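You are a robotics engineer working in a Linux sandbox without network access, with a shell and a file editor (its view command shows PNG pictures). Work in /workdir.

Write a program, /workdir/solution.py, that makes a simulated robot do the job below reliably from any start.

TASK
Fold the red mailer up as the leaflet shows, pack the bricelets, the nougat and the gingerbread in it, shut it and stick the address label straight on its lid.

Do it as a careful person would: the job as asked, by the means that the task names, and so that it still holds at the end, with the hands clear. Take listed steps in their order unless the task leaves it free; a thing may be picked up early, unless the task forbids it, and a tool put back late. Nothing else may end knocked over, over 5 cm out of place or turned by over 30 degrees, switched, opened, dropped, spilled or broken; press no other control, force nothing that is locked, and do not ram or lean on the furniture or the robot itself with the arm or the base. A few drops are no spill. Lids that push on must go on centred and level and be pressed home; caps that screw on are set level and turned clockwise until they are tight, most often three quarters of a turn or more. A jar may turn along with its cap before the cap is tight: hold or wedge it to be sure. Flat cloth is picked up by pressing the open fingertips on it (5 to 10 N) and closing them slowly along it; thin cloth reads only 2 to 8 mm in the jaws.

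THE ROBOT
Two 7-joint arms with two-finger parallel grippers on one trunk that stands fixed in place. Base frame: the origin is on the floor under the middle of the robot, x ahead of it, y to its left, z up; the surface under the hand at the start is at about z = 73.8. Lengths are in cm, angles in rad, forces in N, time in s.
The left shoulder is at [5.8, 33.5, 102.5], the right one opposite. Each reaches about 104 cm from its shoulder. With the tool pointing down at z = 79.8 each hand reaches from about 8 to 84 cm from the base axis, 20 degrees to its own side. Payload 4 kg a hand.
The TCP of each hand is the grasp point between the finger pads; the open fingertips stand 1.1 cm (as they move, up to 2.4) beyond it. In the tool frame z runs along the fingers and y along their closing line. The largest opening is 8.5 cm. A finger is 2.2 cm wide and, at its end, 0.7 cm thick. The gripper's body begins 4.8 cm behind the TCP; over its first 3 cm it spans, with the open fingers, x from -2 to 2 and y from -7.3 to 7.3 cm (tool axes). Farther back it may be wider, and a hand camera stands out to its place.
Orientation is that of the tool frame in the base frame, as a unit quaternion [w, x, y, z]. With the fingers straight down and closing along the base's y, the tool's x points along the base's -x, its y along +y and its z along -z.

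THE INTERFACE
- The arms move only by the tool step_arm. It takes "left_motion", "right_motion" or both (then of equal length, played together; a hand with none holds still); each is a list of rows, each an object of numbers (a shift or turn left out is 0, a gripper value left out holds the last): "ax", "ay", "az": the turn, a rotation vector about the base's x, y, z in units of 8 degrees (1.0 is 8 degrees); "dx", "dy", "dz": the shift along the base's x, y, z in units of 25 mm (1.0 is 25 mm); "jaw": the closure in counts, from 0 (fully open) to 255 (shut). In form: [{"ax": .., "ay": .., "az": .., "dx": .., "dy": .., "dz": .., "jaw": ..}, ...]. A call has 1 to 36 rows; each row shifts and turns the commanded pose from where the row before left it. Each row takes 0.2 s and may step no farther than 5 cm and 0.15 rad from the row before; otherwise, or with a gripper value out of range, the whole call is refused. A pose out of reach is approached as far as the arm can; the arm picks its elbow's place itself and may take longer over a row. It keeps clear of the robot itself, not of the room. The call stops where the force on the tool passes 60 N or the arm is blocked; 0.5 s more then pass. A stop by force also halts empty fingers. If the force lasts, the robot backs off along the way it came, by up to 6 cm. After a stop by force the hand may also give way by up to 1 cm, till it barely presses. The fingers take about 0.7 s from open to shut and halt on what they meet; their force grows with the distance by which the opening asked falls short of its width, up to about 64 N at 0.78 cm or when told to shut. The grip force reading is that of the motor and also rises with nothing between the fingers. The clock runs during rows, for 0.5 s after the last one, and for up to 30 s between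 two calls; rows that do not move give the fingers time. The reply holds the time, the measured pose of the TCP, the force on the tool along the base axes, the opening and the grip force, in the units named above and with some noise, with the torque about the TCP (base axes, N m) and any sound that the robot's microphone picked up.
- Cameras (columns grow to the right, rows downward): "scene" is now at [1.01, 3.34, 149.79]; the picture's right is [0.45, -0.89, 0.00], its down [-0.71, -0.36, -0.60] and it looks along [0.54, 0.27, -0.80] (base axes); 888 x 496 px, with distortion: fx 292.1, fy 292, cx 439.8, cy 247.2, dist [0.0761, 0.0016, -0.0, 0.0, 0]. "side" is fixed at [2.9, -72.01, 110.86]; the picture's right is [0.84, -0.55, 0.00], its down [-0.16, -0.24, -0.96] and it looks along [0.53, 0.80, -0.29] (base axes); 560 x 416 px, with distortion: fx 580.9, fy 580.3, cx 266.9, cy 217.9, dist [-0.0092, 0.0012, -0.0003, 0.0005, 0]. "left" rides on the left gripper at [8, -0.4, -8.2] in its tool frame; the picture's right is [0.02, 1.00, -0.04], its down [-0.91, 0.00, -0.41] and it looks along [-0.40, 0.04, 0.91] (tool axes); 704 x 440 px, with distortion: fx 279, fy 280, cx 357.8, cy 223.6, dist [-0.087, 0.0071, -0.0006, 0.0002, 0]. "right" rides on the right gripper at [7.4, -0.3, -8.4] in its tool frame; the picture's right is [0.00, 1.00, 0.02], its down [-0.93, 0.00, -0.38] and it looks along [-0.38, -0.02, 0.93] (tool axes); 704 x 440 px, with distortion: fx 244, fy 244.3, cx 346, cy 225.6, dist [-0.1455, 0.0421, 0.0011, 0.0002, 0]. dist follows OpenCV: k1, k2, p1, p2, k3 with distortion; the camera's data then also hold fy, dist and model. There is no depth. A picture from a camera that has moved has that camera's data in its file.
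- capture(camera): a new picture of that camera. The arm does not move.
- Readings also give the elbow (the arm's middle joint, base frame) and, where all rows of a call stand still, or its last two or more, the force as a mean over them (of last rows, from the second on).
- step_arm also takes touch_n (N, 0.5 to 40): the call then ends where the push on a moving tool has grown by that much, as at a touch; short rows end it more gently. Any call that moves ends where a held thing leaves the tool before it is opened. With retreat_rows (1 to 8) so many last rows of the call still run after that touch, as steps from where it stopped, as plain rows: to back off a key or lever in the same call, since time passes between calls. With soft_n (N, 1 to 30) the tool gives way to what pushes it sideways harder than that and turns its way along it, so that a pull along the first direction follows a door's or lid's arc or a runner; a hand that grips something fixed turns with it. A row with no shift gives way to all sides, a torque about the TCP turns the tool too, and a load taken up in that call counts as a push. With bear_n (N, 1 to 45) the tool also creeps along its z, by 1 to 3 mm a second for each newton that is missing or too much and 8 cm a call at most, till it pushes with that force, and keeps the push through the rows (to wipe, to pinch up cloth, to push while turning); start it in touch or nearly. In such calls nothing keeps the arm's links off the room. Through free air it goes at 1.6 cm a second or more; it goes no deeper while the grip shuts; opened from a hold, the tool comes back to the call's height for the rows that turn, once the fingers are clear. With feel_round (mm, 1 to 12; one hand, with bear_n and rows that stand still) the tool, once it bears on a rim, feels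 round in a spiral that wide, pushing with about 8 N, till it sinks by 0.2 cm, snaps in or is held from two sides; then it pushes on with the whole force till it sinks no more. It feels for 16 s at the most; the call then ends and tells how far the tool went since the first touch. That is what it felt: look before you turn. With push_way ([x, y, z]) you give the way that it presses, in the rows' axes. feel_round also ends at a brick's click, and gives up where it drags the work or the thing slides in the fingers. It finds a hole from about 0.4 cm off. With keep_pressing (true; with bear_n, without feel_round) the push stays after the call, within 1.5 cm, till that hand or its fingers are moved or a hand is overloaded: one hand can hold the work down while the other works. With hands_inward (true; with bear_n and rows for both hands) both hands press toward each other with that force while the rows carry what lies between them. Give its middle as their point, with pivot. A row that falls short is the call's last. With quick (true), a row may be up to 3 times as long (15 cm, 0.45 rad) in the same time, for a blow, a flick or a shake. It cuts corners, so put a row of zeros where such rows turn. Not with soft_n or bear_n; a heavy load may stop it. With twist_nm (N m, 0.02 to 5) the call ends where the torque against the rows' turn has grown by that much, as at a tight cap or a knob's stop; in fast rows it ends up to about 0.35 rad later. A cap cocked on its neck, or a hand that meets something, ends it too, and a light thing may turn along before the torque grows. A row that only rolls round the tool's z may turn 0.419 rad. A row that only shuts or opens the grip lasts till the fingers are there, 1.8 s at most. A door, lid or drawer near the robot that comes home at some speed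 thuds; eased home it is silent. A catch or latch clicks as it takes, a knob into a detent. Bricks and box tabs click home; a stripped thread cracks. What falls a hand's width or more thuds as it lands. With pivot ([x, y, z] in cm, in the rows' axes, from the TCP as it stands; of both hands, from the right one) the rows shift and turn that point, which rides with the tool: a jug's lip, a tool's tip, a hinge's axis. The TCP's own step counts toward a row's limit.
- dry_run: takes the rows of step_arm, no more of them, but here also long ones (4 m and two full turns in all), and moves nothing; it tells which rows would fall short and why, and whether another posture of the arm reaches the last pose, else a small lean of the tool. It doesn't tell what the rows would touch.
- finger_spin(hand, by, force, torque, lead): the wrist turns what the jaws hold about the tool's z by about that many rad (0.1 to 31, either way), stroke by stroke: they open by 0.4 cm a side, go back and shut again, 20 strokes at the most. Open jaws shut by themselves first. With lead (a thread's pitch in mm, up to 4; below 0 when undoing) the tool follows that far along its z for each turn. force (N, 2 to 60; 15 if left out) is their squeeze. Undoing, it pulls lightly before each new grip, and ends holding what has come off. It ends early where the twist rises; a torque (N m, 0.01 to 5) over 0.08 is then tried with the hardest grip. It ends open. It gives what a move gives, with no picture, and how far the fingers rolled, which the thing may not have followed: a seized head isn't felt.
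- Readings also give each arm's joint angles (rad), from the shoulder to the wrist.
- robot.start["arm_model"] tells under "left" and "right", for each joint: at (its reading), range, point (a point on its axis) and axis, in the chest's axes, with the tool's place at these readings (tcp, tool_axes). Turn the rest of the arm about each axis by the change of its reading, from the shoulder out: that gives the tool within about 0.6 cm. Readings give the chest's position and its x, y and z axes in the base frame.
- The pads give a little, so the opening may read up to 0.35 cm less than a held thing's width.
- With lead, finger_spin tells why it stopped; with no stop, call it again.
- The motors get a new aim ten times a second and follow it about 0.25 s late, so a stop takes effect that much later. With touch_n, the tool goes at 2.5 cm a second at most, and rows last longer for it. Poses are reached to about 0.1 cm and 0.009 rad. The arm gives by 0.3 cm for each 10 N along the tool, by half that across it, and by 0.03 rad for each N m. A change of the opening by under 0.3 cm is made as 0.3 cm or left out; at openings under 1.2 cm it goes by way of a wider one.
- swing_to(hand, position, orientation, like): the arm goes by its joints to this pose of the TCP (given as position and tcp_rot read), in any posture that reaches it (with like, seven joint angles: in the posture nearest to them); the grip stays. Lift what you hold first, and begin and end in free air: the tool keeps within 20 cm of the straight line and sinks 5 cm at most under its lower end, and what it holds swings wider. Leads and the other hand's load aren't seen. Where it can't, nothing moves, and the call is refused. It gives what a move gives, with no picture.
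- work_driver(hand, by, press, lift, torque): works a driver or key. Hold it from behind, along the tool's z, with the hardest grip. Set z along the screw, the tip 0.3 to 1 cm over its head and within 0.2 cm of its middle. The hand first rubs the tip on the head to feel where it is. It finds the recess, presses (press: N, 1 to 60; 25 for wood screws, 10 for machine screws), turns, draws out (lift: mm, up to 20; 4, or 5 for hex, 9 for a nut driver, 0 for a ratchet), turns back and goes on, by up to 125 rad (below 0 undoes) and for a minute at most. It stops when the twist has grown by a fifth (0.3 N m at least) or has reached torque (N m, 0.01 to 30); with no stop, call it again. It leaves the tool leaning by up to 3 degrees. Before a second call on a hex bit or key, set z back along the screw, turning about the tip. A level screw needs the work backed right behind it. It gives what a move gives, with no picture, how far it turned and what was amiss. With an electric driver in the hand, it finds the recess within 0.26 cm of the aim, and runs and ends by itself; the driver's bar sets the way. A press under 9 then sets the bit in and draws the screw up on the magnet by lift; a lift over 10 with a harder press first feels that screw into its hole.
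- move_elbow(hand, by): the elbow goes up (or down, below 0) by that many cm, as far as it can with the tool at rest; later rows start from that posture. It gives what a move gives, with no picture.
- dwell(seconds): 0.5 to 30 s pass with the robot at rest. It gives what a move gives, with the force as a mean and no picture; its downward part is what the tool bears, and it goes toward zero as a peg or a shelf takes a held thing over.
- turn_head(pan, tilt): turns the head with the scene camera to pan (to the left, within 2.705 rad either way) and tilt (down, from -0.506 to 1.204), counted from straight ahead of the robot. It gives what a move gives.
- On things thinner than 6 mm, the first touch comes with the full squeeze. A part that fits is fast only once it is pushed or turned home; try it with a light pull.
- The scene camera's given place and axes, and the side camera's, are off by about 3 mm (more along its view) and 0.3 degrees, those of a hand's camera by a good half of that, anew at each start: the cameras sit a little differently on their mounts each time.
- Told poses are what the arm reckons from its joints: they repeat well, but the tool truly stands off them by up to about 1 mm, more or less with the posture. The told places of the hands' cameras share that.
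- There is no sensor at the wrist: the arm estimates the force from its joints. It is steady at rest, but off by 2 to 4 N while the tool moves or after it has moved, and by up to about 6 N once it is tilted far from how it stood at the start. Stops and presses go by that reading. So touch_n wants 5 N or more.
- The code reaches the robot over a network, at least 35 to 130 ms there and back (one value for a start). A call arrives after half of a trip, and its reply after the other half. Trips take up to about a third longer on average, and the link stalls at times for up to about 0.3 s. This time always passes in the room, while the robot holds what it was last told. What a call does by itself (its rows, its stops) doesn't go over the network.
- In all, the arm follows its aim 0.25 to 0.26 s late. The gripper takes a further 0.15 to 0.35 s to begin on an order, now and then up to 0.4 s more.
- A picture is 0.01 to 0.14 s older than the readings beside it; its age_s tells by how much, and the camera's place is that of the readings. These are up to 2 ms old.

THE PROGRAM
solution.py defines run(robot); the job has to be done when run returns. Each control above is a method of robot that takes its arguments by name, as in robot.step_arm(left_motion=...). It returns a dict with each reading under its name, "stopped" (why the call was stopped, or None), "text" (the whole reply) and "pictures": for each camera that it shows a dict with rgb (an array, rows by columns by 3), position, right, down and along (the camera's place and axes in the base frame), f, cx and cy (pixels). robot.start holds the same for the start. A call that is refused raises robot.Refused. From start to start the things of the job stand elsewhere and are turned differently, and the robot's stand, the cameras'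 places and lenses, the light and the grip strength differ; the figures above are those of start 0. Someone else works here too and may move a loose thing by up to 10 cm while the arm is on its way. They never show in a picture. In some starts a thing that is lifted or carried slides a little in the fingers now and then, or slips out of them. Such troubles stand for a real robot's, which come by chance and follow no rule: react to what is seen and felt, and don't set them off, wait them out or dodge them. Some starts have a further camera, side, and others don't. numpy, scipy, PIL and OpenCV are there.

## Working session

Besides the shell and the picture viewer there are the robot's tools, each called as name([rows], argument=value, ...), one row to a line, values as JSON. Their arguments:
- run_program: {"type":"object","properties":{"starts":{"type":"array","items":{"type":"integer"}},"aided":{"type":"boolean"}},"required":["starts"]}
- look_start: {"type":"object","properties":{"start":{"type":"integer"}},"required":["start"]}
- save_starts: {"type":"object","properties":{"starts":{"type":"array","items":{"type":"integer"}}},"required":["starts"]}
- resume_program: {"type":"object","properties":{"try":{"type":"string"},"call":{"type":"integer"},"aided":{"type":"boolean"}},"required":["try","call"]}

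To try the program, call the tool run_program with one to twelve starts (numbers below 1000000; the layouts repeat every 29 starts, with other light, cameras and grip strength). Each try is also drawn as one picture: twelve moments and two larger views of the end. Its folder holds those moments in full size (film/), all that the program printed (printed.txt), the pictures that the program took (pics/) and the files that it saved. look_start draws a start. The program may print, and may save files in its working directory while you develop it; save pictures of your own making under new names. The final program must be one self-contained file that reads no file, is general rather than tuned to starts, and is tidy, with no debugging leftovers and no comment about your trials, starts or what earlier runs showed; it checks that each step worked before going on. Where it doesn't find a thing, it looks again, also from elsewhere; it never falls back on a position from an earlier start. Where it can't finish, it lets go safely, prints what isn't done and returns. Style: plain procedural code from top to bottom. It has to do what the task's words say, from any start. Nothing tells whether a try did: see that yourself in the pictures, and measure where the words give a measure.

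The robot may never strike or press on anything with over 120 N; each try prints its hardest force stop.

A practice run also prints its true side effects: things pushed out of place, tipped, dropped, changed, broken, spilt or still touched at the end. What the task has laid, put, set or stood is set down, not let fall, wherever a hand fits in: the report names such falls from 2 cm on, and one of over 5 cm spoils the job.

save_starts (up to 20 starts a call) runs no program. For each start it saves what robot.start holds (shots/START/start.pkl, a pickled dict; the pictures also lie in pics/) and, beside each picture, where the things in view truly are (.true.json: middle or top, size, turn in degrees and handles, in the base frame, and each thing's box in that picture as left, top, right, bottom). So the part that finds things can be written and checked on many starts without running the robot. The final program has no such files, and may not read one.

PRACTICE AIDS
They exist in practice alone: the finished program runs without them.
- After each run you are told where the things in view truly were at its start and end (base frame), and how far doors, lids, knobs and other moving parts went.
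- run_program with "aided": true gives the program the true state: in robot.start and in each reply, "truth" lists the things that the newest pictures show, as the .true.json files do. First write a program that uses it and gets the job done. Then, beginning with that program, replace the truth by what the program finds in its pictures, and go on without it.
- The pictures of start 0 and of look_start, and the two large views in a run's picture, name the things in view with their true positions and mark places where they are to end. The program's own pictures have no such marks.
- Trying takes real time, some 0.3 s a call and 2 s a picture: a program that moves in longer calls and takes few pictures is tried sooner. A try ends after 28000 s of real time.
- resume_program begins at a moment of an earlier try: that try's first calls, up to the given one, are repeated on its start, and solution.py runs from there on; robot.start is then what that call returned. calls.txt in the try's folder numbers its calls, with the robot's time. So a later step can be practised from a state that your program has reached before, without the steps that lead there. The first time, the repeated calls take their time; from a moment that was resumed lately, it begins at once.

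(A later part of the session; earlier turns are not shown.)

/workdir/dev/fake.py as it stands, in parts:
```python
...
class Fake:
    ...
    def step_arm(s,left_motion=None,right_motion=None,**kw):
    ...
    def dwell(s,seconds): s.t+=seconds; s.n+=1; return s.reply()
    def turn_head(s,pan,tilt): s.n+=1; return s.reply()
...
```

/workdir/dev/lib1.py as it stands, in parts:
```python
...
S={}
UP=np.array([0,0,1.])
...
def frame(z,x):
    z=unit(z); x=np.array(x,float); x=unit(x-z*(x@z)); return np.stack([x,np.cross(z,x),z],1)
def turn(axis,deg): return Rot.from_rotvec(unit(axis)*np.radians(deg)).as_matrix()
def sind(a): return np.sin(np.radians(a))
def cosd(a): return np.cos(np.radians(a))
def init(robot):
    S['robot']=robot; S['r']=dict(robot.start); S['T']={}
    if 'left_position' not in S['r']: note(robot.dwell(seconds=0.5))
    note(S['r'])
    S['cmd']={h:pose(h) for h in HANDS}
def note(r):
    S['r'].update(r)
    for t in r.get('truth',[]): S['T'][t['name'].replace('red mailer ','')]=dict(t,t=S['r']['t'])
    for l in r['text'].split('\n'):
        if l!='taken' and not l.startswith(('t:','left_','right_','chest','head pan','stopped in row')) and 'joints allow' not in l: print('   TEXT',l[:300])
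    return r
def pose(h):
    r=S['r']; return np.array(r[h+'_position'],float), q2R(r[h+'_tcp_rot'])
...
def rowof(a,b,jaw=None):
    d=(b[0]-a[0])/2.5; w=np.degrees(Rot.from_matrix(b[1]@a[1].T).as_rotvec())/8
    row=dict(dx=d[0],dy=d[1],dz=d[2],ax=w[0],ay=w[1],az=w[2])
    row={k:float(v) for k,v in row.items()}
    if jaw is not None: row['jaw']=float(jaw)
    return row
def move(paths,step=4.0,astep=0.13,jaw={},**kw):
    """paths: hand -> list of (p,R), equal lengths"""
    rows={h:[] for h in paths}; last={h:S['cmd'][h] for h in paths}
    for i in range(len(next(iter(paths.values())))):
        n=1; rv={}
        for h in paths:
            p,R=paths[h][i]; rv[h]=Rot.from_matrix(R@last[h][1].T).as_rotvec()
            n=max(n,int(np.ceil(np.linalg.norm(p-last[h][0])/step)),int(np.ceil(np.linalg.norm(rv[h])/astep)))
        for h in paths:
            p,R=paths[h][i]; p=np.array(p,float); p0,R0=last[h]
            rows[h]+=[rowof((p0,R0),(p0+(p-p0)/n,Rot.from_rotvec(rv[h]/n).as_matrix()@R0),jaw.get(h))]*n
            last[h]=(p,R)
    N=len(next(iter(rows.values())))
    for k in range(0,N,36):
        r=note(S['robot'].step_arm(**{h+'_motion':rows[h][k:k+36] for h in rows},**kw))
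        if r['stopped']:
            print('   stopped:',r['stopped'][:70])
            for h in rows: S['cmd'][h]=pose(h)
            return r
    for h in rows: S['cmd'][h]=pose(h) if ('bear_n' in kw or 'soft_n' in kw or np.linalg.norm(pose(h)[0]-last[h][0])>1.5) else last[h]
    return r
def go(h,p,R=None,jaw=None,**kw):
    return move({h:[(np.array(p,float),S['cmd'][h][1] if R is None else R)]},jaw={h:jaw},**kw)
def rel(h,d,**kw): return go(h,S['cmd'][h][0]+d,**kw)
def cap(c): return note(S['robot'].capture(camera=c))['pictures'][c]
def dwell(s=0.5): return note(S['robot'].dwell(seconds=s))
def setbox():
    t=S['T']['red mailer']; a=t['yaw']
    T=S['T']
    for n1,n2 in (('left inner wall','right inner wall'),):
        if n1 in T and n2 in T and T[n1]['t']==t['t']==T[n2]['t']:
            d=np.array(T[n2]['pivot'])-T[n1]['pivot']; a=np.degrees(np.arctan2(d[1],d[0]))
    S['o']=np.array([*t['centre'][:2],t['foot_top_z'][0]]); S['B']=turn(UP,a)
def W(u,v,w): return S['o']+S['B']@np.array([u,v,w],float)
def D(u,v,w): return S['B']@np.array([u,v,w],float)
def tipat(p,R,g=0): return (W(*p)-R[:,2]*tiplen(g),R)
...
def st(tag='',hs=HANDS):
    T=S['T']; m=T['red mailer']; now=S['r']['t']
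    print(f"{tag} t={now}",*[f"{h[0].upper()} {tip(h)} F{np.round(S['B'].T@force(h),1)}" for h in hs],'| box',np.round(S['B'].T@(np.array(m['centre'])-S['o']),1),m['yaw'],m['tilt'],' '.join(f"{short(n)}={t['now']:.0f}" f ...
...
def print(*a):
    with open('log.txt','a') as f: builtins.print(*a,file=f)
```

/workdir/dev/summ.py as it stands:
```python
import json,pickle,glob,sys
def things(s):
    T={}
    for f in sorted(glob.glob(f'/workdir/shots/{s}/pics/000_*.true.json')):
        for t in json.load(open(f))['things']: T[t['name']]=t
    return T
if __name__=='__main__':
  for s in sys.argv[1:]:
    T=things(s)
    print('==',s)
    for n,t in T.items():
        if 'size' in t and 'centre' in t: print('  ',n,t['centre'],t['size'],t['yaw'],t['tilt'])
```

run_program(starts=[0], aided=true)

```text
start 0: the program ran to its end; ended at 110 s after 39 calls; force stops 0; side effects: gp box left inner is still touched; picture: runs/012_start0/film.png
truly, at the start (base frame, cm): red mailer middle [41.3, 10.6, 73.9], turned -86.0 degrees; bricelets middle [34.7, -22.1, 74.6], turned -73.0 degrees; red mailer inside top [41.7, 10.7, 74.0], turned -86.0 degrees; nougat middle [46.8, -25.9, 74.6], turned 56.0 degrees; gingerbread middle [57.8, -21.2, 74.6], turned 56.0 degrees; address label middle [48.0, 40.5, 81.3], turned -64.0 degrees; red mailer left back ear middle [49.8, 22.9, 73.9], turned to 0.0 degrees (shut 90.0, open 0.0); red mailer left outer wall middle [40.4, 23.6, 73.9], turned to -0.0 degrees (shut 90.0, open 0.0); red mailer left wall top middle [40.2, 27.4, 73.9], turned to 0.0 degrees (shut 90.0, open 0.0); red mailer left lid wing middle [59.4, 23.1, 73.9], turned to 0.0 degrees (shut 90.0, open 0.0); red mailer left inner wall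 middle [40.0, 31.1, 73.9], turned to 0.0 degrees (shut 90.0, open 0.0); label feeder middle [51.4, 42.2, 77.5], turned -64.0 degrees; red mailer back wall middle [50.7, 11.2, 73.9], turned to -0.0 degrees (shut 90.0, open 0.0); red mailer right inner wall middle [42.6, -9.9, 73.9], turned to 0.0 degrees (shut 90.0, open 0.0); red mailer lid middle [60.0, 11.8, 73.9], turned to 0.0 degrees (shut 90.0, open 0.0); red mailer right wall top middle [42.4, -6.1, 73.9], turned to 0.0 degrees (shut 90.0, open 0.0)
truly, at the end (base frame, cm): red mailer middle [35.7, 9.7, 73.9], turned -84.0 degrees; bricelets middle [34.7, -22.1, 74.6], turned -73.0 degrees; red mailer inside top [36.1, 9.8, 74.0], turned -84.0 degrees; nougat middle [46.8, -25.9, 74.6], turned 56.0 degrees; gingerbread middle [57.8, -21.2, 74.6], turned 56.0 degrees; address label middle [48.0, 40.5, 81.3], turned -64.0 degrees; red mailer left inner wall middle [33.5, 30.2, 73.9], turned to 0.5 degrees (shut 90.0, open 0.0); red mailer left wall top middle [33.9, 26.4, 73.9], turned to -0.4 degrees (shut 90.0, open 0.0); red mailer front wall middle [26.3, 8.8, 73.9], turned to 0.4 degrees (shut 90.0, open 0.0); red mailer left outer wall middle [34.3, 22.6, 73.9], turned to -0.1 degrees (shut 90.0, open 0.0); red mailer right front ear middle [27.7, -2.9, 74.0], turned to 0.8 degrees (shut 90.0, open 0.0); red mailer left back ear middle [43.7, 22.4, 73.9], turned to 0.4 degrees (shut 90.0, open 0.0); red mailer left front ear middle [25.2, 20.4, 73.9], turned to 0.2 degrees (shut 90.0, open 0.0); red mailer right outer wall middle [37.0, -3.1, 73.9], turned to 0.2 degrees (shut 90.0, open 0.0); red mailer right wall top middle [37.4, -6.9, 73.9], turned to -0.2 degrees (shut 90.0, open 0.0); red mailer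 left lid wing middle [53.3, 22.9, 73.9], turned to 0.9 degrees (shut 90.0, open 0.0)
truly, parts that move: red mailer left back ear turns from 90 (shut) to 0 (open) degrees: 0 at the start, 0 to 0.4 on the way, 0.4 at the end; red mailer left outer wall turns from 90 (shut) to 0 (open) degrees: -0 at the start, -0.1 to 3.1 on the way, -0.1 at the end; red mailer left wall top turns from 90 (shut) to 0 (open) degrees: 0 at the start, -0.4 to 6.7 on the way, -0.4 at the end; red mailer left lid wing turns from 90 (shut) to 0 (open) degrees: 0 at the start, 0 to 0.9 on the way, 0.9 at the end; red mailer left inner wall turns from 90 (shut) to 0 (open) degrees: 0 at the start, 0 to 6.9 on the way, 0.5 at the end; red mailer back wall turns from 90 (shut) to 0 (open) degrees: -0 at the start, -0.1 to -0 on the way, -0.1 at the end; red mailer right inner wall turns from 90 (shut) to 0 (open) degrees: 0 at the start, 0 to 0 on the way, 0 at the end; red mailer lid turns from 90 (shut) to 0 (open) degrees: 0 at the start, 0 to 0 on the way, 0 at the end
```

```bash
cd /workdir; cat $(dev/L)/log.txt | cut -c1-200 | head -50
```

```text
press t=5.7 L [0.07 2.99 0.13] F[-2.1 -2.5 14.6] R [31.65  6.87 29.24] F[-0.5 -0.2  0.4] | box [0.  0.  0.1] -86.0 0 
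drag t=8.4 L [ 0.22 -3.63  0.03] F[ 0.1  3.1 10. ] R [31.66  6.88 29.23] F[-0.6 -0.3  0.6] | box [ 0.4 -6.5  0.1] -86.0 0 
   stopped: stopped in row 2 (left hand): the held thing left the tool; the comman
up t=9.3 L [ 0.06 -4.02  3.94] F[ 0.4  0.4 -1.5] R [31.66  6.9  29.23] F[0.1 0.2 0.6] | box [ 0.3 -6.6  0.1] -86.0 0 
hold t=13.1 L [-19.1    1.99   0.27] F[-0.5 -3.  21.4] R [31.4  13.49 29.24] F[-0.1  0.2  1.3] | box [0.  0.  0.1] -86.0 0 
under t=20.9 L [-19.1    1.99   0.28] F[-0.4 -3.  20.9] R [  3.96 -12.56  -3.16] F[-0.2  1.6  1.9] | box [0.  0.  0.1] -86.0 0 
[1.463, 0.834, -0.12, 2.21, 1.658, 0.583, 0.016]
at -12.6 0 t=22.9 R [  4.   -12.64   0.02] F[ 0.3 -0.8 -0.2] | box [-0.1  0.1  2.2] -86.0 8 fw=2 liw=3 low=1 lwt=3
at -12.3 1.5 t=24.1 R [  4.   -12.25   1.49] F[-0.8 -1.5 -0.9] | box [-0.2  0.3  3.3] -86.0 12 fw=3 liw=5 low=2 lwt=5
at -11.5 3 t=25.4 R [  4.02 -11.56   3.03] F[-0.9 -1.6 -1.5] | box [-0.4  0.9  4.5] -84.0 17 fw=4 liw=7 llw=1 low=3 lwt=7
   free t=27.0 R [  4.03 -15.44   1.58] F[-1.   2.4  1.2] | box [0.3 1.  0.1] -84.0 0 llw=1 rfe=1
   +3s t=30.6 | box [0.3 1.  0.1] -84.0 0 llw=1 rfe=1
at -9.5 4 t=33.5 R [ 3.95 -9.45  4.09] F[-0.8  1.   0.7] | box [0.3 1.  0.1] -84.0 0 llw=1 rfe=1
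   free t=35.1 R [  3.92 -13.52   2.54] F[-1.2  1.7  1. ] | box [0.3 1.  0.1] -84.0 0 llw=1 rfe=1
   +3s t=38.7 | box [0.3 1.  0.1] -84.0 0 llw=1 rfe=1
at -7 4 t=41.7 R [ 3.85 -6.99  4.01] F[1.5 0.6 0.2] | box [0.3 1.  0.1] -84.0 0 llw=1 rfe=1
   free t=43.4 R [  3.81 -11.08   2.47] F[-1.2 -0.3 -0.2] | box [0.3 1.  0.1] -84.0 0 llw=1 rfe=1
   +3s t=47.0 | box [0.3 1.  0.1] -84.0 0 llw=1 rfe=1
at -6 4 t=49.6 R [ 3.73 -6.03  4.05] F[ 1.3 -0.3  0.5] | box [0.3 1.  0.1] -84.0 0 llw=1 rfe=1
   free t=51.2 R [  3.82 -10.05   2.52] F[-0.4  1.1  1.4] | box [0.3 1.  0.1] -84.0 0 llw=1 rfe=1
   +3s t=54.8 | box [0.3 1.  0.1] -84.0 0 llw=1 rfe=1
at -5 4 t=58.0 R [ 3.85 -5.2   3.99] F[ 0.4 -0.1  2.1] | box [0.3 1.  0.1] -84.0 0 rfe=1
   free t=59.7 R [ 3.79 -9.24  2.52] F[0.1 2.3 0.8] | box [0.3 1.  0.1] -84.0 0 llw=1 rfe=1
   +3s t=63.3 | box [0.3 1.  0.1] -84.0 0 llw=1 rfe=1
at -4 4 t=65.7 R [ 3.71 -4.19  4.09] F[ 1.9  1.  -0.4] | box [0.3 1.  0.1] -84.0 0 rfe=1
   free t=67.4 R [ 3.72 -8.24  2.54] F[-0.8  1.5  2.3] | box [0.3 1.  0.1] -84.0 0 llw=1 rfe=1
   +3s t=71.0 | box [0.3 1.  0.1] -84.0 0 llw=1 rfe=1
at -3 4 t=73.5 R [ 3.7  -3.24  4.08] F[-0.6  1.2  2. ] | box [0.3 1.  0.1] -84.0 0 rfe=1
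   free t=75.1 R [ 3.66 -7.27  2.61] F[-1.8 -0.5  0.6] | box [0.3 1.  0.1] -84.0 0 llw=1 rfe=1
   +3s t=78.7 | box [0.3 1.  0.1] -84.0 0 llw=1 rfe=1
   +30s t=109.3 | box [0.3 1.  0.1] -84.0 0 llw=1 rfe=1
```

```bash
cd /workdir
python3 - <<'E'
s=open('/workdir/dev/lib1.py').read()
a=s.index("def move(paths"); b=s.index("def go(")
s=s[:a]+'''def move(paths,step=4.0,astep=0.13,jaw={},**kw):
    """paths: hand -> list of (p,R), equal lengths"""
    way={h:[S['cmd'][h]] for h in paths}
    for i in range(len(next(iter(paths.values())))):
        n=1; rv={}
        for h in paths:
            p,R=paths[h][i]; rv[h]=Rot.from_matrix(R@way[h][-1][1].T).as_rotvec()
            n=max(n,int(np.ceil(np.linalg.norm(p-way[h][-1][0])/step)),int(np.ceil(np.linalg.norm(rv[h])/astep)))
        for h in paths:
            p,R=paths[h][i]; p0,R0=way[h][-1]
            way[h]+=[(p0+(p-p0)*k/n,Rot.from_rotvec(rv[h]*k/n).as_matrix()@R0) for k in range(1,n+1)]
    N=len(next(iter(way.values()))); k=1
    while k<N:
        n=min(36,N-k); rows={}
        for h in way:
            w=[S['cmd'][h]]+way[h][k:k+n]; rows[h+'_motion']=[rowof(a,b,jaw.get(h)) for a,b in zip(w,w[1:])]
        r=note(S['robot'].step_arm(**rows,**kw))
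        if 'out of reach' in r['text']: raise RuntimeError('reach')
        if r['stopped']:
            print('   stopped:',r['stopped'][:70])
            for h in way: S['cmd'][h]=pose(h)
            if 'left the tool' in r['stopped']:
                k+=int(r['stopped'].split()[3])-1
                return move({h:way[h][k:] for h in way},step,astep,jaw,**kw)
            return r
        k+=n
        for h in way: S['cmd'][h]=pose(h) if ('bear_n' in kw or 'soft_n' in kw) else way[h][k-1]
    return r
'''+s[b:]
open('/workdir/dev/lib1.py','w').write(s)
E
cat dev/lib1.py > solution.py; cat >> solution.py <<'E'
def run(robot):
    init(robot); setbox()
    note(robot.turn_head(pan=0.15,tilt=1.15))
    RV=frame(-UP,D(0,1,0))
    move({'left':[tipat((-3,2,15),frame(-UP,D(1,0,0)),8.5),tipat((-3,2,3),RV,8.5)]})
    cap('scene')
    go('left',*tipat((-3,2,-0.5),RV,8.5),step=0.5); st('press')
    go('left',*tipat((-3,-5,-0.5),RV,8.5),step=0.7); st('drag')
    b=S['B']; o=W(0,-7,0); setbox(); S['B']=b
    if np.linalg.norm(o-S['o'])>3: S['o']=o
    R=frame(D(-0.1,0.55,-1),D(0,-1,0)); h='right'; u=6
    go(h,*tipat((u+5,-12,15),R),jaw=255); go(h,*tipat((u,-16,3),R)); go(h,*tipat((u,-14,-3.2),R)); go(h,*tipat((u,-12.6,-3.2),R)); cap(h); st('under'); print(S['r']['right_joint angles'])
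    for v,w in ((-12.6,0),(-12,1.5),(-11,2.5),(-9.5,3.5),(-7,4),(-6,4),(-5,4),(-4,4),(-3,4)):
        go(h,*tipat((u,v,w),R),step=0.6); st(f'at {v} {w}',[h])
        if w<3: continue
        go(h,*tipat((u,v-4,w-1.5),R),step=1)
        st('   free',[h]); dwell(3); st('   +3s',[])
    dwell(30); st('   +30s',[])
    cap('side'); cap('scene')
E
python3 dev/fake.py 0
```

```text
(no output)
```

run_program(starts=[0], aided=true)

```text
start 0: the program ran to its end; ended at 99 s after 34 calls; force stops 0; side effects: gp box is still touched; gp box front is still touched; picture: runs/013_start0/film.png
truly, at the start (base frame, cm): red mailer middle [41.3, 10.6, 73.9], turned -86.0 degrees; bricelets middle [34.7, -22.1, 74.6], turned -73.0 degrees; red mailer inside top [41.7, 10.7, 74.0], turned -86.0 degrees; nougat middle [46.8, -25.9, 74.6], turned 56.0 degrees; gingerbread middle [57.8, -21.2, 74.6], turned 56.0 degrees; address label middle [48.0, 40.5, 81.3], turned -64.0 degrees; red mailer left back ear middle [49.8, 22.9, 73.9], turned to 0.0 degrees (shut 90.0, open 0.0); red mailer left outer wall middle [40.4, 23.6, 73.9], turned to -0.0 degrees (shut 90.0, open 0.0); red mailer left wall top middle [40.2, 27.4, 73.9], turned to 0.0 degrees (shut 90.0, open 0.0); red mailer left lid wing middle [59.4, 23.1, 73.9], turned to 0.0 degrees (shut 90.0, open 0.0); red mailer left inner wall middle [40.0, 31.1, 73.9], turned to 0.0 degrees (shut 90.0, open 0.0); label feeder middle [51.4, 42.2, 77.5], turned -64.0 degrees; red mailer back wall middle [50.7, 11.2, 73.9], turned to -0.0 degrees (shut 90.0, open 0.0); red mailer right inner wall middle [42.6, -9.9, 73.9], turned to 0.0 degrees (shut 90.0, open 0.0); red mailer lid middle [60.0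, 11.8, 73.9], turned to 0.0 degrees (shut 90.0, open 0.0); red mailer right wall top middle [42.4, -6.1, 73.9], turned to 0.0 degrees (shut 90.0, open 0.0)
truly, at the end (base frame, cm): red mailer middle [34.8, 10.0, 73.9], turned -86.0 degrees; bricelets middle [34.7, -22.1, 74.6], turned -73.0 degrees; red mailer inside top [35.2, 10.1, 74.0], turned -86.0 degrees; nougat middle [46.8, -25.9, 74.6], turned 56.0 degrees; gingerbread middle [57.8, -21.2, 74.6], turned 56.0 degrees; address label middle [48.0, 40.5, 81.3], turned -64.0 degrees; red mailer right front ear middle [29.5, -2.1, 77.3], turned to 0.0 degrees (shut 90.0, open 0.0); red mailer front wall middle [28.6, 9.6, 77.4], turned to 83.6 degrees (shut 90.0, open 0.0); red mailer back wall middle [44.2, 10.8, 73.9], turned to 0.0 degrees (shut 90.0, open 0.0); red mailer left outer wall middle [33.8, 23.0, 73.9], turned to 0.0 degrees (shut 90.0, open 0.0); red mailer left back ear middle [43.2, 22.4, 73.9], turned to 0.0 degrees (shut 90.0, open 0.0); red mailer right outer wall middle [35.8, -2.9, 73.9], turned to -0.0 degrees (shut 90.0, open 0.0); red mailer left front ear middle [27.7, 21.3, 77.3], turned to 0.0 degrees (shut 90.0, open 0.0); red mailer left wall top middle [33.5, 26.8, 73.9], turned to -0.0 degrees (shut 90.0, open 0.0); red mailer right wall top middle [36.1, -6.7, 73.9], turned to -0.0 degrees (shut 90.0, open 0.0); red mailer right back ear middle [44.9, -0.9, 73.9], turned to 0.0 degrees (shut 90.0, open 0.0)
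truly, parts that move: red mailer left back ear turns from 90 (shut) to 0 (open) degrees: 0 at the start, 0 to 0 on the way, 0 at the end; red mailer left outer wall turns from 90 (shut) to 0 (open) degrees: -0 at the start, -0 to -0 on the way, 0 at the end; red mailer left wall top turns from 90 (shut) to 0 (open) degrees: 0 at the start, 0 to 0 on the way, -0 at the end; red mailer left lid wing turns from 90 (shut) to 0 (open) degrees: 0 at the start, 0 to 0 on the way, 0 at the end; red mailer left inner wall turns from 90 (shut) to 0 (open) degrees: 0 at the start, 0 to 0 on the way, -0 at the end; red mailer back wall turns from 90 (shut) to 0 (open) degrees: -0 at the start, -0 to -0 on the way, 0 at the end; red mailer right inner wall turns from 90 (shut) to 0 (open) degrees: 0 at the start, 0 to 0 on the way, 0 at the end; red mailer lid turns from 90 (shut) to 0 (open) degrees: 0 at the start, 0 to 0 on the way, -0 at the end
```

```bash
cd /workdir; cat $(dev/L)/log.txt | cut -c1-200 | head -50
```

```text
press t=9.4 L [-2.95  2.07  0.13] F[-1.5 -2.2 13.1] R [31.66  6.87 29.24] F[ 0.4 -0.3  0.1] | box [0.  0.  0.1] -86.0 0 
drag t=12.0 L [-2.83 -4.67  0.07] F[-0.8  3.2  8.2] R [31.66  6.89 29.23] F[ 0.3 -0.2  0.1] | box [ 0.2 -6.5  0.1] -86.0 0 
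under t=18.4 L [-3.01  1.83  0.05] F[-1.1  3.   8.6] R [  6.09 -12.54  -3.27] F[-0.   1.1  0.6] | box [-0.1  0.   0.1] -86.0 0 
[1.332, 0.855, -0.284, 2.265, 1.74, 0.71, -0.051]
at -12.6 0 t=20.4 R [  6.12 -12.61  -0.04] F[0.7 0.5 1.2] | box [-0.1  0.   0.1] -86.0 0 fw=19
at -12 1.5 t=21.6 R [  6.09 -11.95   1.43] F[ 0.5 -0.4  0.2] | box [-0.1  0.   0.1] -86.0 0 fw=32
at -11 2.5 t=22.8 R [  6.11 -11.04   2.5 ] F[ 0.  -1.1  0.3] | box [0.  0.  0.1] -86.0 0 fw=43
at -9.5 3.5 t=24.3 R [ 6.09 -9.47  3.45] F[ 0.1 -1.4 -0.1] | box [0.  0.  0.1] -86.0 0 fw=58
   free t=25.9 R [  6.09 -13.53   1.97] F[-0.5  1.6  1.2] | box [0.  0.  0.1] -86.0 0 fw=26
   +3s t=29.5 | box [0.  0.  0.1] -86.0 0 fw=26
at -7 4 t=32.6 R [ 6.02 -7.07  4.01] F[-0.3 -1.8  1.1] | box [0.  0.  0.1] -86.0 0 fw=87
   free t=34.2 R [  6.01 -11.01   2.54] F[1.1 0.1 2.5] | box [0.  0.  0.1] -86.0 0 fw=44
   +3s t=37.8 | box [0.  0.  0.1] -86.0 0 fw=44
at -6 4 t=40.3 R [ 5.97 -6.07  4.01] F[-0.4 -0.8  0.1] | box [0.  0.  0.1] -86.0 0 fw=100
   free t=41.9 R [  5.99 -10.09   2.54] F[ 1.5  1.2 -0.6] | box [0.  0.  0.1] -86.0 0 fw=50
   +3s t=45.5 | box [0.  0.  0.1] -86.0 0 fw=51
at -5 4 t=47.9 R [ 5.93 -5.12  4.08] F[-0.9 -1.2  0.4] | box [0.  0.  0.1] -86.0 0 fw=111
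   free t=49.6 R [ 5.95 -9.12  2.61] F[-1.6  1.1 -0.1] | box [0.  0.  0.1] -86.0 0 fw=58
   +3s t=53.2 | box [0.  0.  0.1] -86.0 0 fw=58
at -4 4 t=55.6 R [ 5.9  -4.14  4.09] F[-0.9 -1.7  0.6] | box [0.  0.  0.1] -86.0 0 fw=121
   free t=57.2 R [ 5.85 -8.16  2.6 ] F[ 0.9 -0.1  0.4] | box [0.  0.  0.1] -86.0 0 fw=68
   +3s t=60.9 | box [0.  0.  0.1] -86.0 0 fw=68
at -3 4 t=63.3 R [ 5.87 -3.21  4.11] F[-0.3 -1.8  0.3] | box [0.  0.  0.1] -86.0 0 fw=129
   free t=64.9 R [ 5.83 -7.24  2.63] F[-0.8  0.8  0.3] | box [0.  0.  0.1] -86.0 0 fw=83
   +3s t=68.6 | box [0.  0.  0.1] -86.0 0 fw=84
   +30s t=99.2 | box [0.  0.  0.1] -86.0 0 fw=84
```

```bash
cd /workdir; sed -n 8,14p runs/013_start0/calls.txt
cat dev/lib1.py > solution.py; cat >> solution.py <<'E'
def run(robot):
    init(robot); cap('right'); setbox()
    R=frame(D(-0.1,0.55,-1),D(0,-1,0)); h='right'; u=6.5
    def at(a,r=5.6): return tipat((u,-5.85-r*cosd(a)-0.97,r*sind(a)-0.45),R)
    def arc(a,b): move({h:[at(x) for x in np.linspace(a,b,int(abs(a-b)/8)+2)]})
    for v,w in ((-12.6,0),(-12,1.5)): go(h,*tipat((u,v,w),R),step=0.6)
    a0=25
    for a,t in ((60,0),(90,0),(90,0),(90,5),(90,30),(120,0),(120,10),(120,30)):
        arc(a0,a)
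        if t: dwell(t)
        st(f'at {a} hold {t}',[]); a0=max(20,a*0.3)
        arc(a,a0); st('   free',[])
    dwell(30); st('   +30s',[])
    arc(a0,90)
    p,RL=pose('left')
    go('left',p+UP*3); go('left',p+UP*3+D(-4,3.2,0),turn(D(1,0,0),-20)@RL,jaw=255); RL=S['cmd']['left'][1]
    go('left',*tipat((-6,4.5,-0.1),RL),step=0.5); st('hold')
    a0=90
    for a,t in ((140,0),(160,0),(160,10)):
        arc(a0,a)
        if t: dwell(t)
        st(f'at {a} hold {t}',[h]); a0=50
        arc(a,a0); st('   free',[])
    dwell(30); st('   +30s',[])
    cap('side')
E

```

```text
8 17.6 s step_arm
9 18.4 s step_arm
10 18.5 s capture
11 20.4 s step_arm
12 21.6 s step_arm
13 22.8 s step_arm
14 24.3 s step_arm
```

resume_program(try="013_start0", call=9, aided=true)

```text
start 0: the program ran to its end; ended at 240 s after 38 calls; force stops 0; side effects: gp box is still touched; picture: runs/014_start0/film.png
truly, at the start (base frame, cm): red mailer middle [41.3, 10.6, 73.9], turned -86.0 degrees; bricelets middle [34.7, -22.1, 74.6], turned -73.0 degrees; red mailer inside top [41.7, 10.7, 74.0], turned -86.0 degrees; nougat middle [46.8, -25.9, 74.6], turned 56.0 degrees; gingerbread middle [57.8, -21.2, 74.6], turned 56.0 degrees; address label middle [48.0, 40.5, 81.3], turned -64.0 degrees; red mailer left back ear middle [49.8, 22.9, 73.9], turned to 0.0 degrees (shut 90.0, open 0.0); red mailer left outer wall middle [40.4, 23.6, 73.9], turned to -0.0 degrees (shut 90.0, open 0.0); red mailer left wall top middle [40.2, 27.4, 73.9], turned to 0.0 degrees (shut 90.0, open 0.0); red mailer left lid wing middle [59.4, 23.1, 73.9], turned to 0.0 degrees (shut 90.0, open 0.0); red mailer left inner wall middle [40.0, 31.1, 73.9], turned to 0.0 degrees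 (shut 90.0, open 0.0); label feeder middle [51.4, 42.2, 77.5], turned -64.0 degrees; red mailer back wall middle [50.7, 11.2, 73.9], turned to -0.0 degrees (shut 90.0, open 0.0); red mailer right inner wall middle [42.6, -9.9, 73.9], turned to 0.0 degrees (shut 90.0, open 0.0); red mailer lid middle [60.0, 11.8, 73.9], turned to 0.0 degrees (shut 90.0, open 0.0); red mailer right wall top middle [42.4, -6.1, 73.9], turned to 0.0 degrees (shut 90.0, open 0.0)
truly, at the end (base frame, cm): red mailer middle [36.5, 9.8, 73.9], turned -82.0 degrees; bricelets middle [34.7, -22.1, 74.6], turned -73.0 degrees; red mailer inside top [36.9, 9.8, 74.0], turned -82.0 degrees; nougat middle [46.8, -25.9, 74.6], turned 56.0 degrees; gingerbread middle [57.8, -21.2, 74.6], turned 56.0 degrees; address label middle [48.0, 40.5, 81.3], turned -64.0 degrees; red mailer left back ear middle [44.1, 22.6, 73.9], turned to 0.0 degrees (shut 90.0, open 0.0); red mailer left outer wall middle [34.8, 22.6, 73.9], turned to 0.0 degrees (shut 90.0, open 0.0); red mailer back wall middle [45.9, 11.0, 73.9], turned to 0.0 degrees (shut 90.0, open 0.0); red mailer front wall middle [30.5, 8.9, 77.4], turned to 86.6 degrees (shut 90.0, open 0.0); red mailer right front ear middle [31.8, -2.7, 77.3], turned to -5.3 degrees (shut 90.0, open 0.0); red mailer left wall top middle [34.3, 26.4, 73.9], turned to -0.0 degrees (shut 90.0, open 0.0); red mailer left front ear middle [28.7, 20.5, 77.3], turned to -5.3 degrees (shut 90.0, open 0.0); red mailer left inner wall middle [33.8, 30.1, 73.9], turned to -0.0 degrees (shut 90.0, open 0.0); red mailer left lid wing middle [53.7, 23.4, 73.9], turned to 0.0 degrees (shut 90.0, open 0.0); red mailer lid middle [55.1, 12.3, 73.9], turned to -0.0 degrees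 (shut 90.0, open 0.0)
truly, parts that move: red mailer left back ear turns from 90 (shut) to 0 (open) degrees: 0 at the start, 0 to 0 on the way, 0 at the end; red mailer left outer wall turns from 90 (shut) to 0 (open) degrees: -0 at the start, -0 to -0 on the way, 0 at the end; red mailer left wall top turns from 90 (shut) to 0 (open) degrees: 0 at the start, 0 to 0 on the way, -0 at the end; red mailer left lid wing turns from 90 (shut) to 0 (open) degrees: 0 at the start, 0 to 0 on the way, 0 at the end; red mailer left inner wall turns from 90 (shut) to 0 (open) degrees: 0 at the start, 0 to 0 on the way, -0 at the end; red mailer back wall turns from 90 (shut) to 0 (open) degrees: -0 at the start, -0 to -0 on the way, 0 at the end; red mailer right inner wall turns from 90 (shut) to 0 (open) degrees: 0 at the start, 0 to 0 on the way, 0 at the end; red mailer lid turns from 90 (shut) to 0 (open) degrees: 0 at the start, 0 to 0 on the way, -0 at the end
```

```bash
cd /workdir; cat $(dev/L)/log.txt | cut -c1-200 | head -50
```

```text
at 60 hold 0 t=23.4 | box [ 0.1 -0.   0.1] -86.0 0 fw=61
   free t=25.5 | box [ 0.1 -0.   0.1] -86.0 0 fw=31
at 90 hold 0 t=28.1 | box [ 0.1 -0.   0.1] -86.0 0 fw=90
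   free t=30.5 | box [ 0.1 -0.   0.1] -86.0 0 fw=44
at 90 hold 0 t=33.1 | box [ 0.1 -0.   0.1] -86.0 0 fw=91
   free t=35.6 | box [ 0.1 -0.   0.1] -86.0 0 fw=46
at 90 hold 5 t=43.7 | box [ 0.1 -0.   0.1] -86.0 0 fw=90
   free t=46.1 | box [ 0.1 -0.   0.1] -86.0 0 fw=51
at 90 hold 30 t=79.2 | box [ 0.1 -0.   0.1] -86.0 0 fw=90
   free t=81.6 | box [ 0.1 -0.   0.1] -86.0 0 fw=51
at 120 hold 0 t=84.8 | box [ 0.1 -0.   0.1] -86.0 0 fw=120
   free t=87.8 | box [ 0.1 -0.   0.1] -86.0 0 fw=60
at 120 hold 10 t=101.5 | box [ 0.1 -0.   0.1] -86.0 0 fw=119
   free t=104.6 | box [ 0.1 -0.   0.1] -86.0 0 fw=70
at 120 hold 30 t=138.2 | box [ 0.1 -0.   0.1] -86.0 0 fw=120
   free t=141.2 | box [ 0.1 -0.   0.1] -86.0 0 fw=70
   +30s t=171.9 | box [ 0.1 -0.   0.1] -86.0 0 fw=70
   stopped: stopped in row 1 (left hand): the held thing left the tool; the comman
hold t=178.7 L [-6.12  4.51  0.48] F[-6.7 -1.  14.6] R [ 6.48 -6.86  5.15] F[0.1 0.7 0.4] | box [0.3 1.5 0.1] -83.0 0 fw=74
at 140 hold 0 t=180.9 R [ 6.51 -2.57  3.15] F[-0.3 -0.2  3. ] | box [0.4 1.6 0.1] -83.0 0 fw=124
   free t=184.2 | box [0.4 1.7 0.1] -83.0 0 fw=71
at 160 hold 0 t=187.8 R [ 6.44 -1.69  1.8 ] F[-1.1 -1.4  8.3] | box [0.4 1.7 0.1] -82.0 0 fw=144 lfe=-11 rfe=-11
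   free t=191.4 | box [0.4 1.7 0.1] -82.0 0 fw=77 lfe=-1 rfe=-1
at 160 hold 10 t=205.7 R [ 6.47 -1.65  1.71] F[-0.2 -3.7  6.8] | box [0.4 1.7 0.1] -82.0 0 fw=146 lfe=-17 rfe=-17
   free t=209.3 | box [0.4 1.7 0.1] -82.0 0 fw=87 lfe=-5 rfe=-5
   +30s t=240.0 | box [0.4 1.7 0.1] -82.0 0 fw=87 lfe=-5 rfe=-5
```

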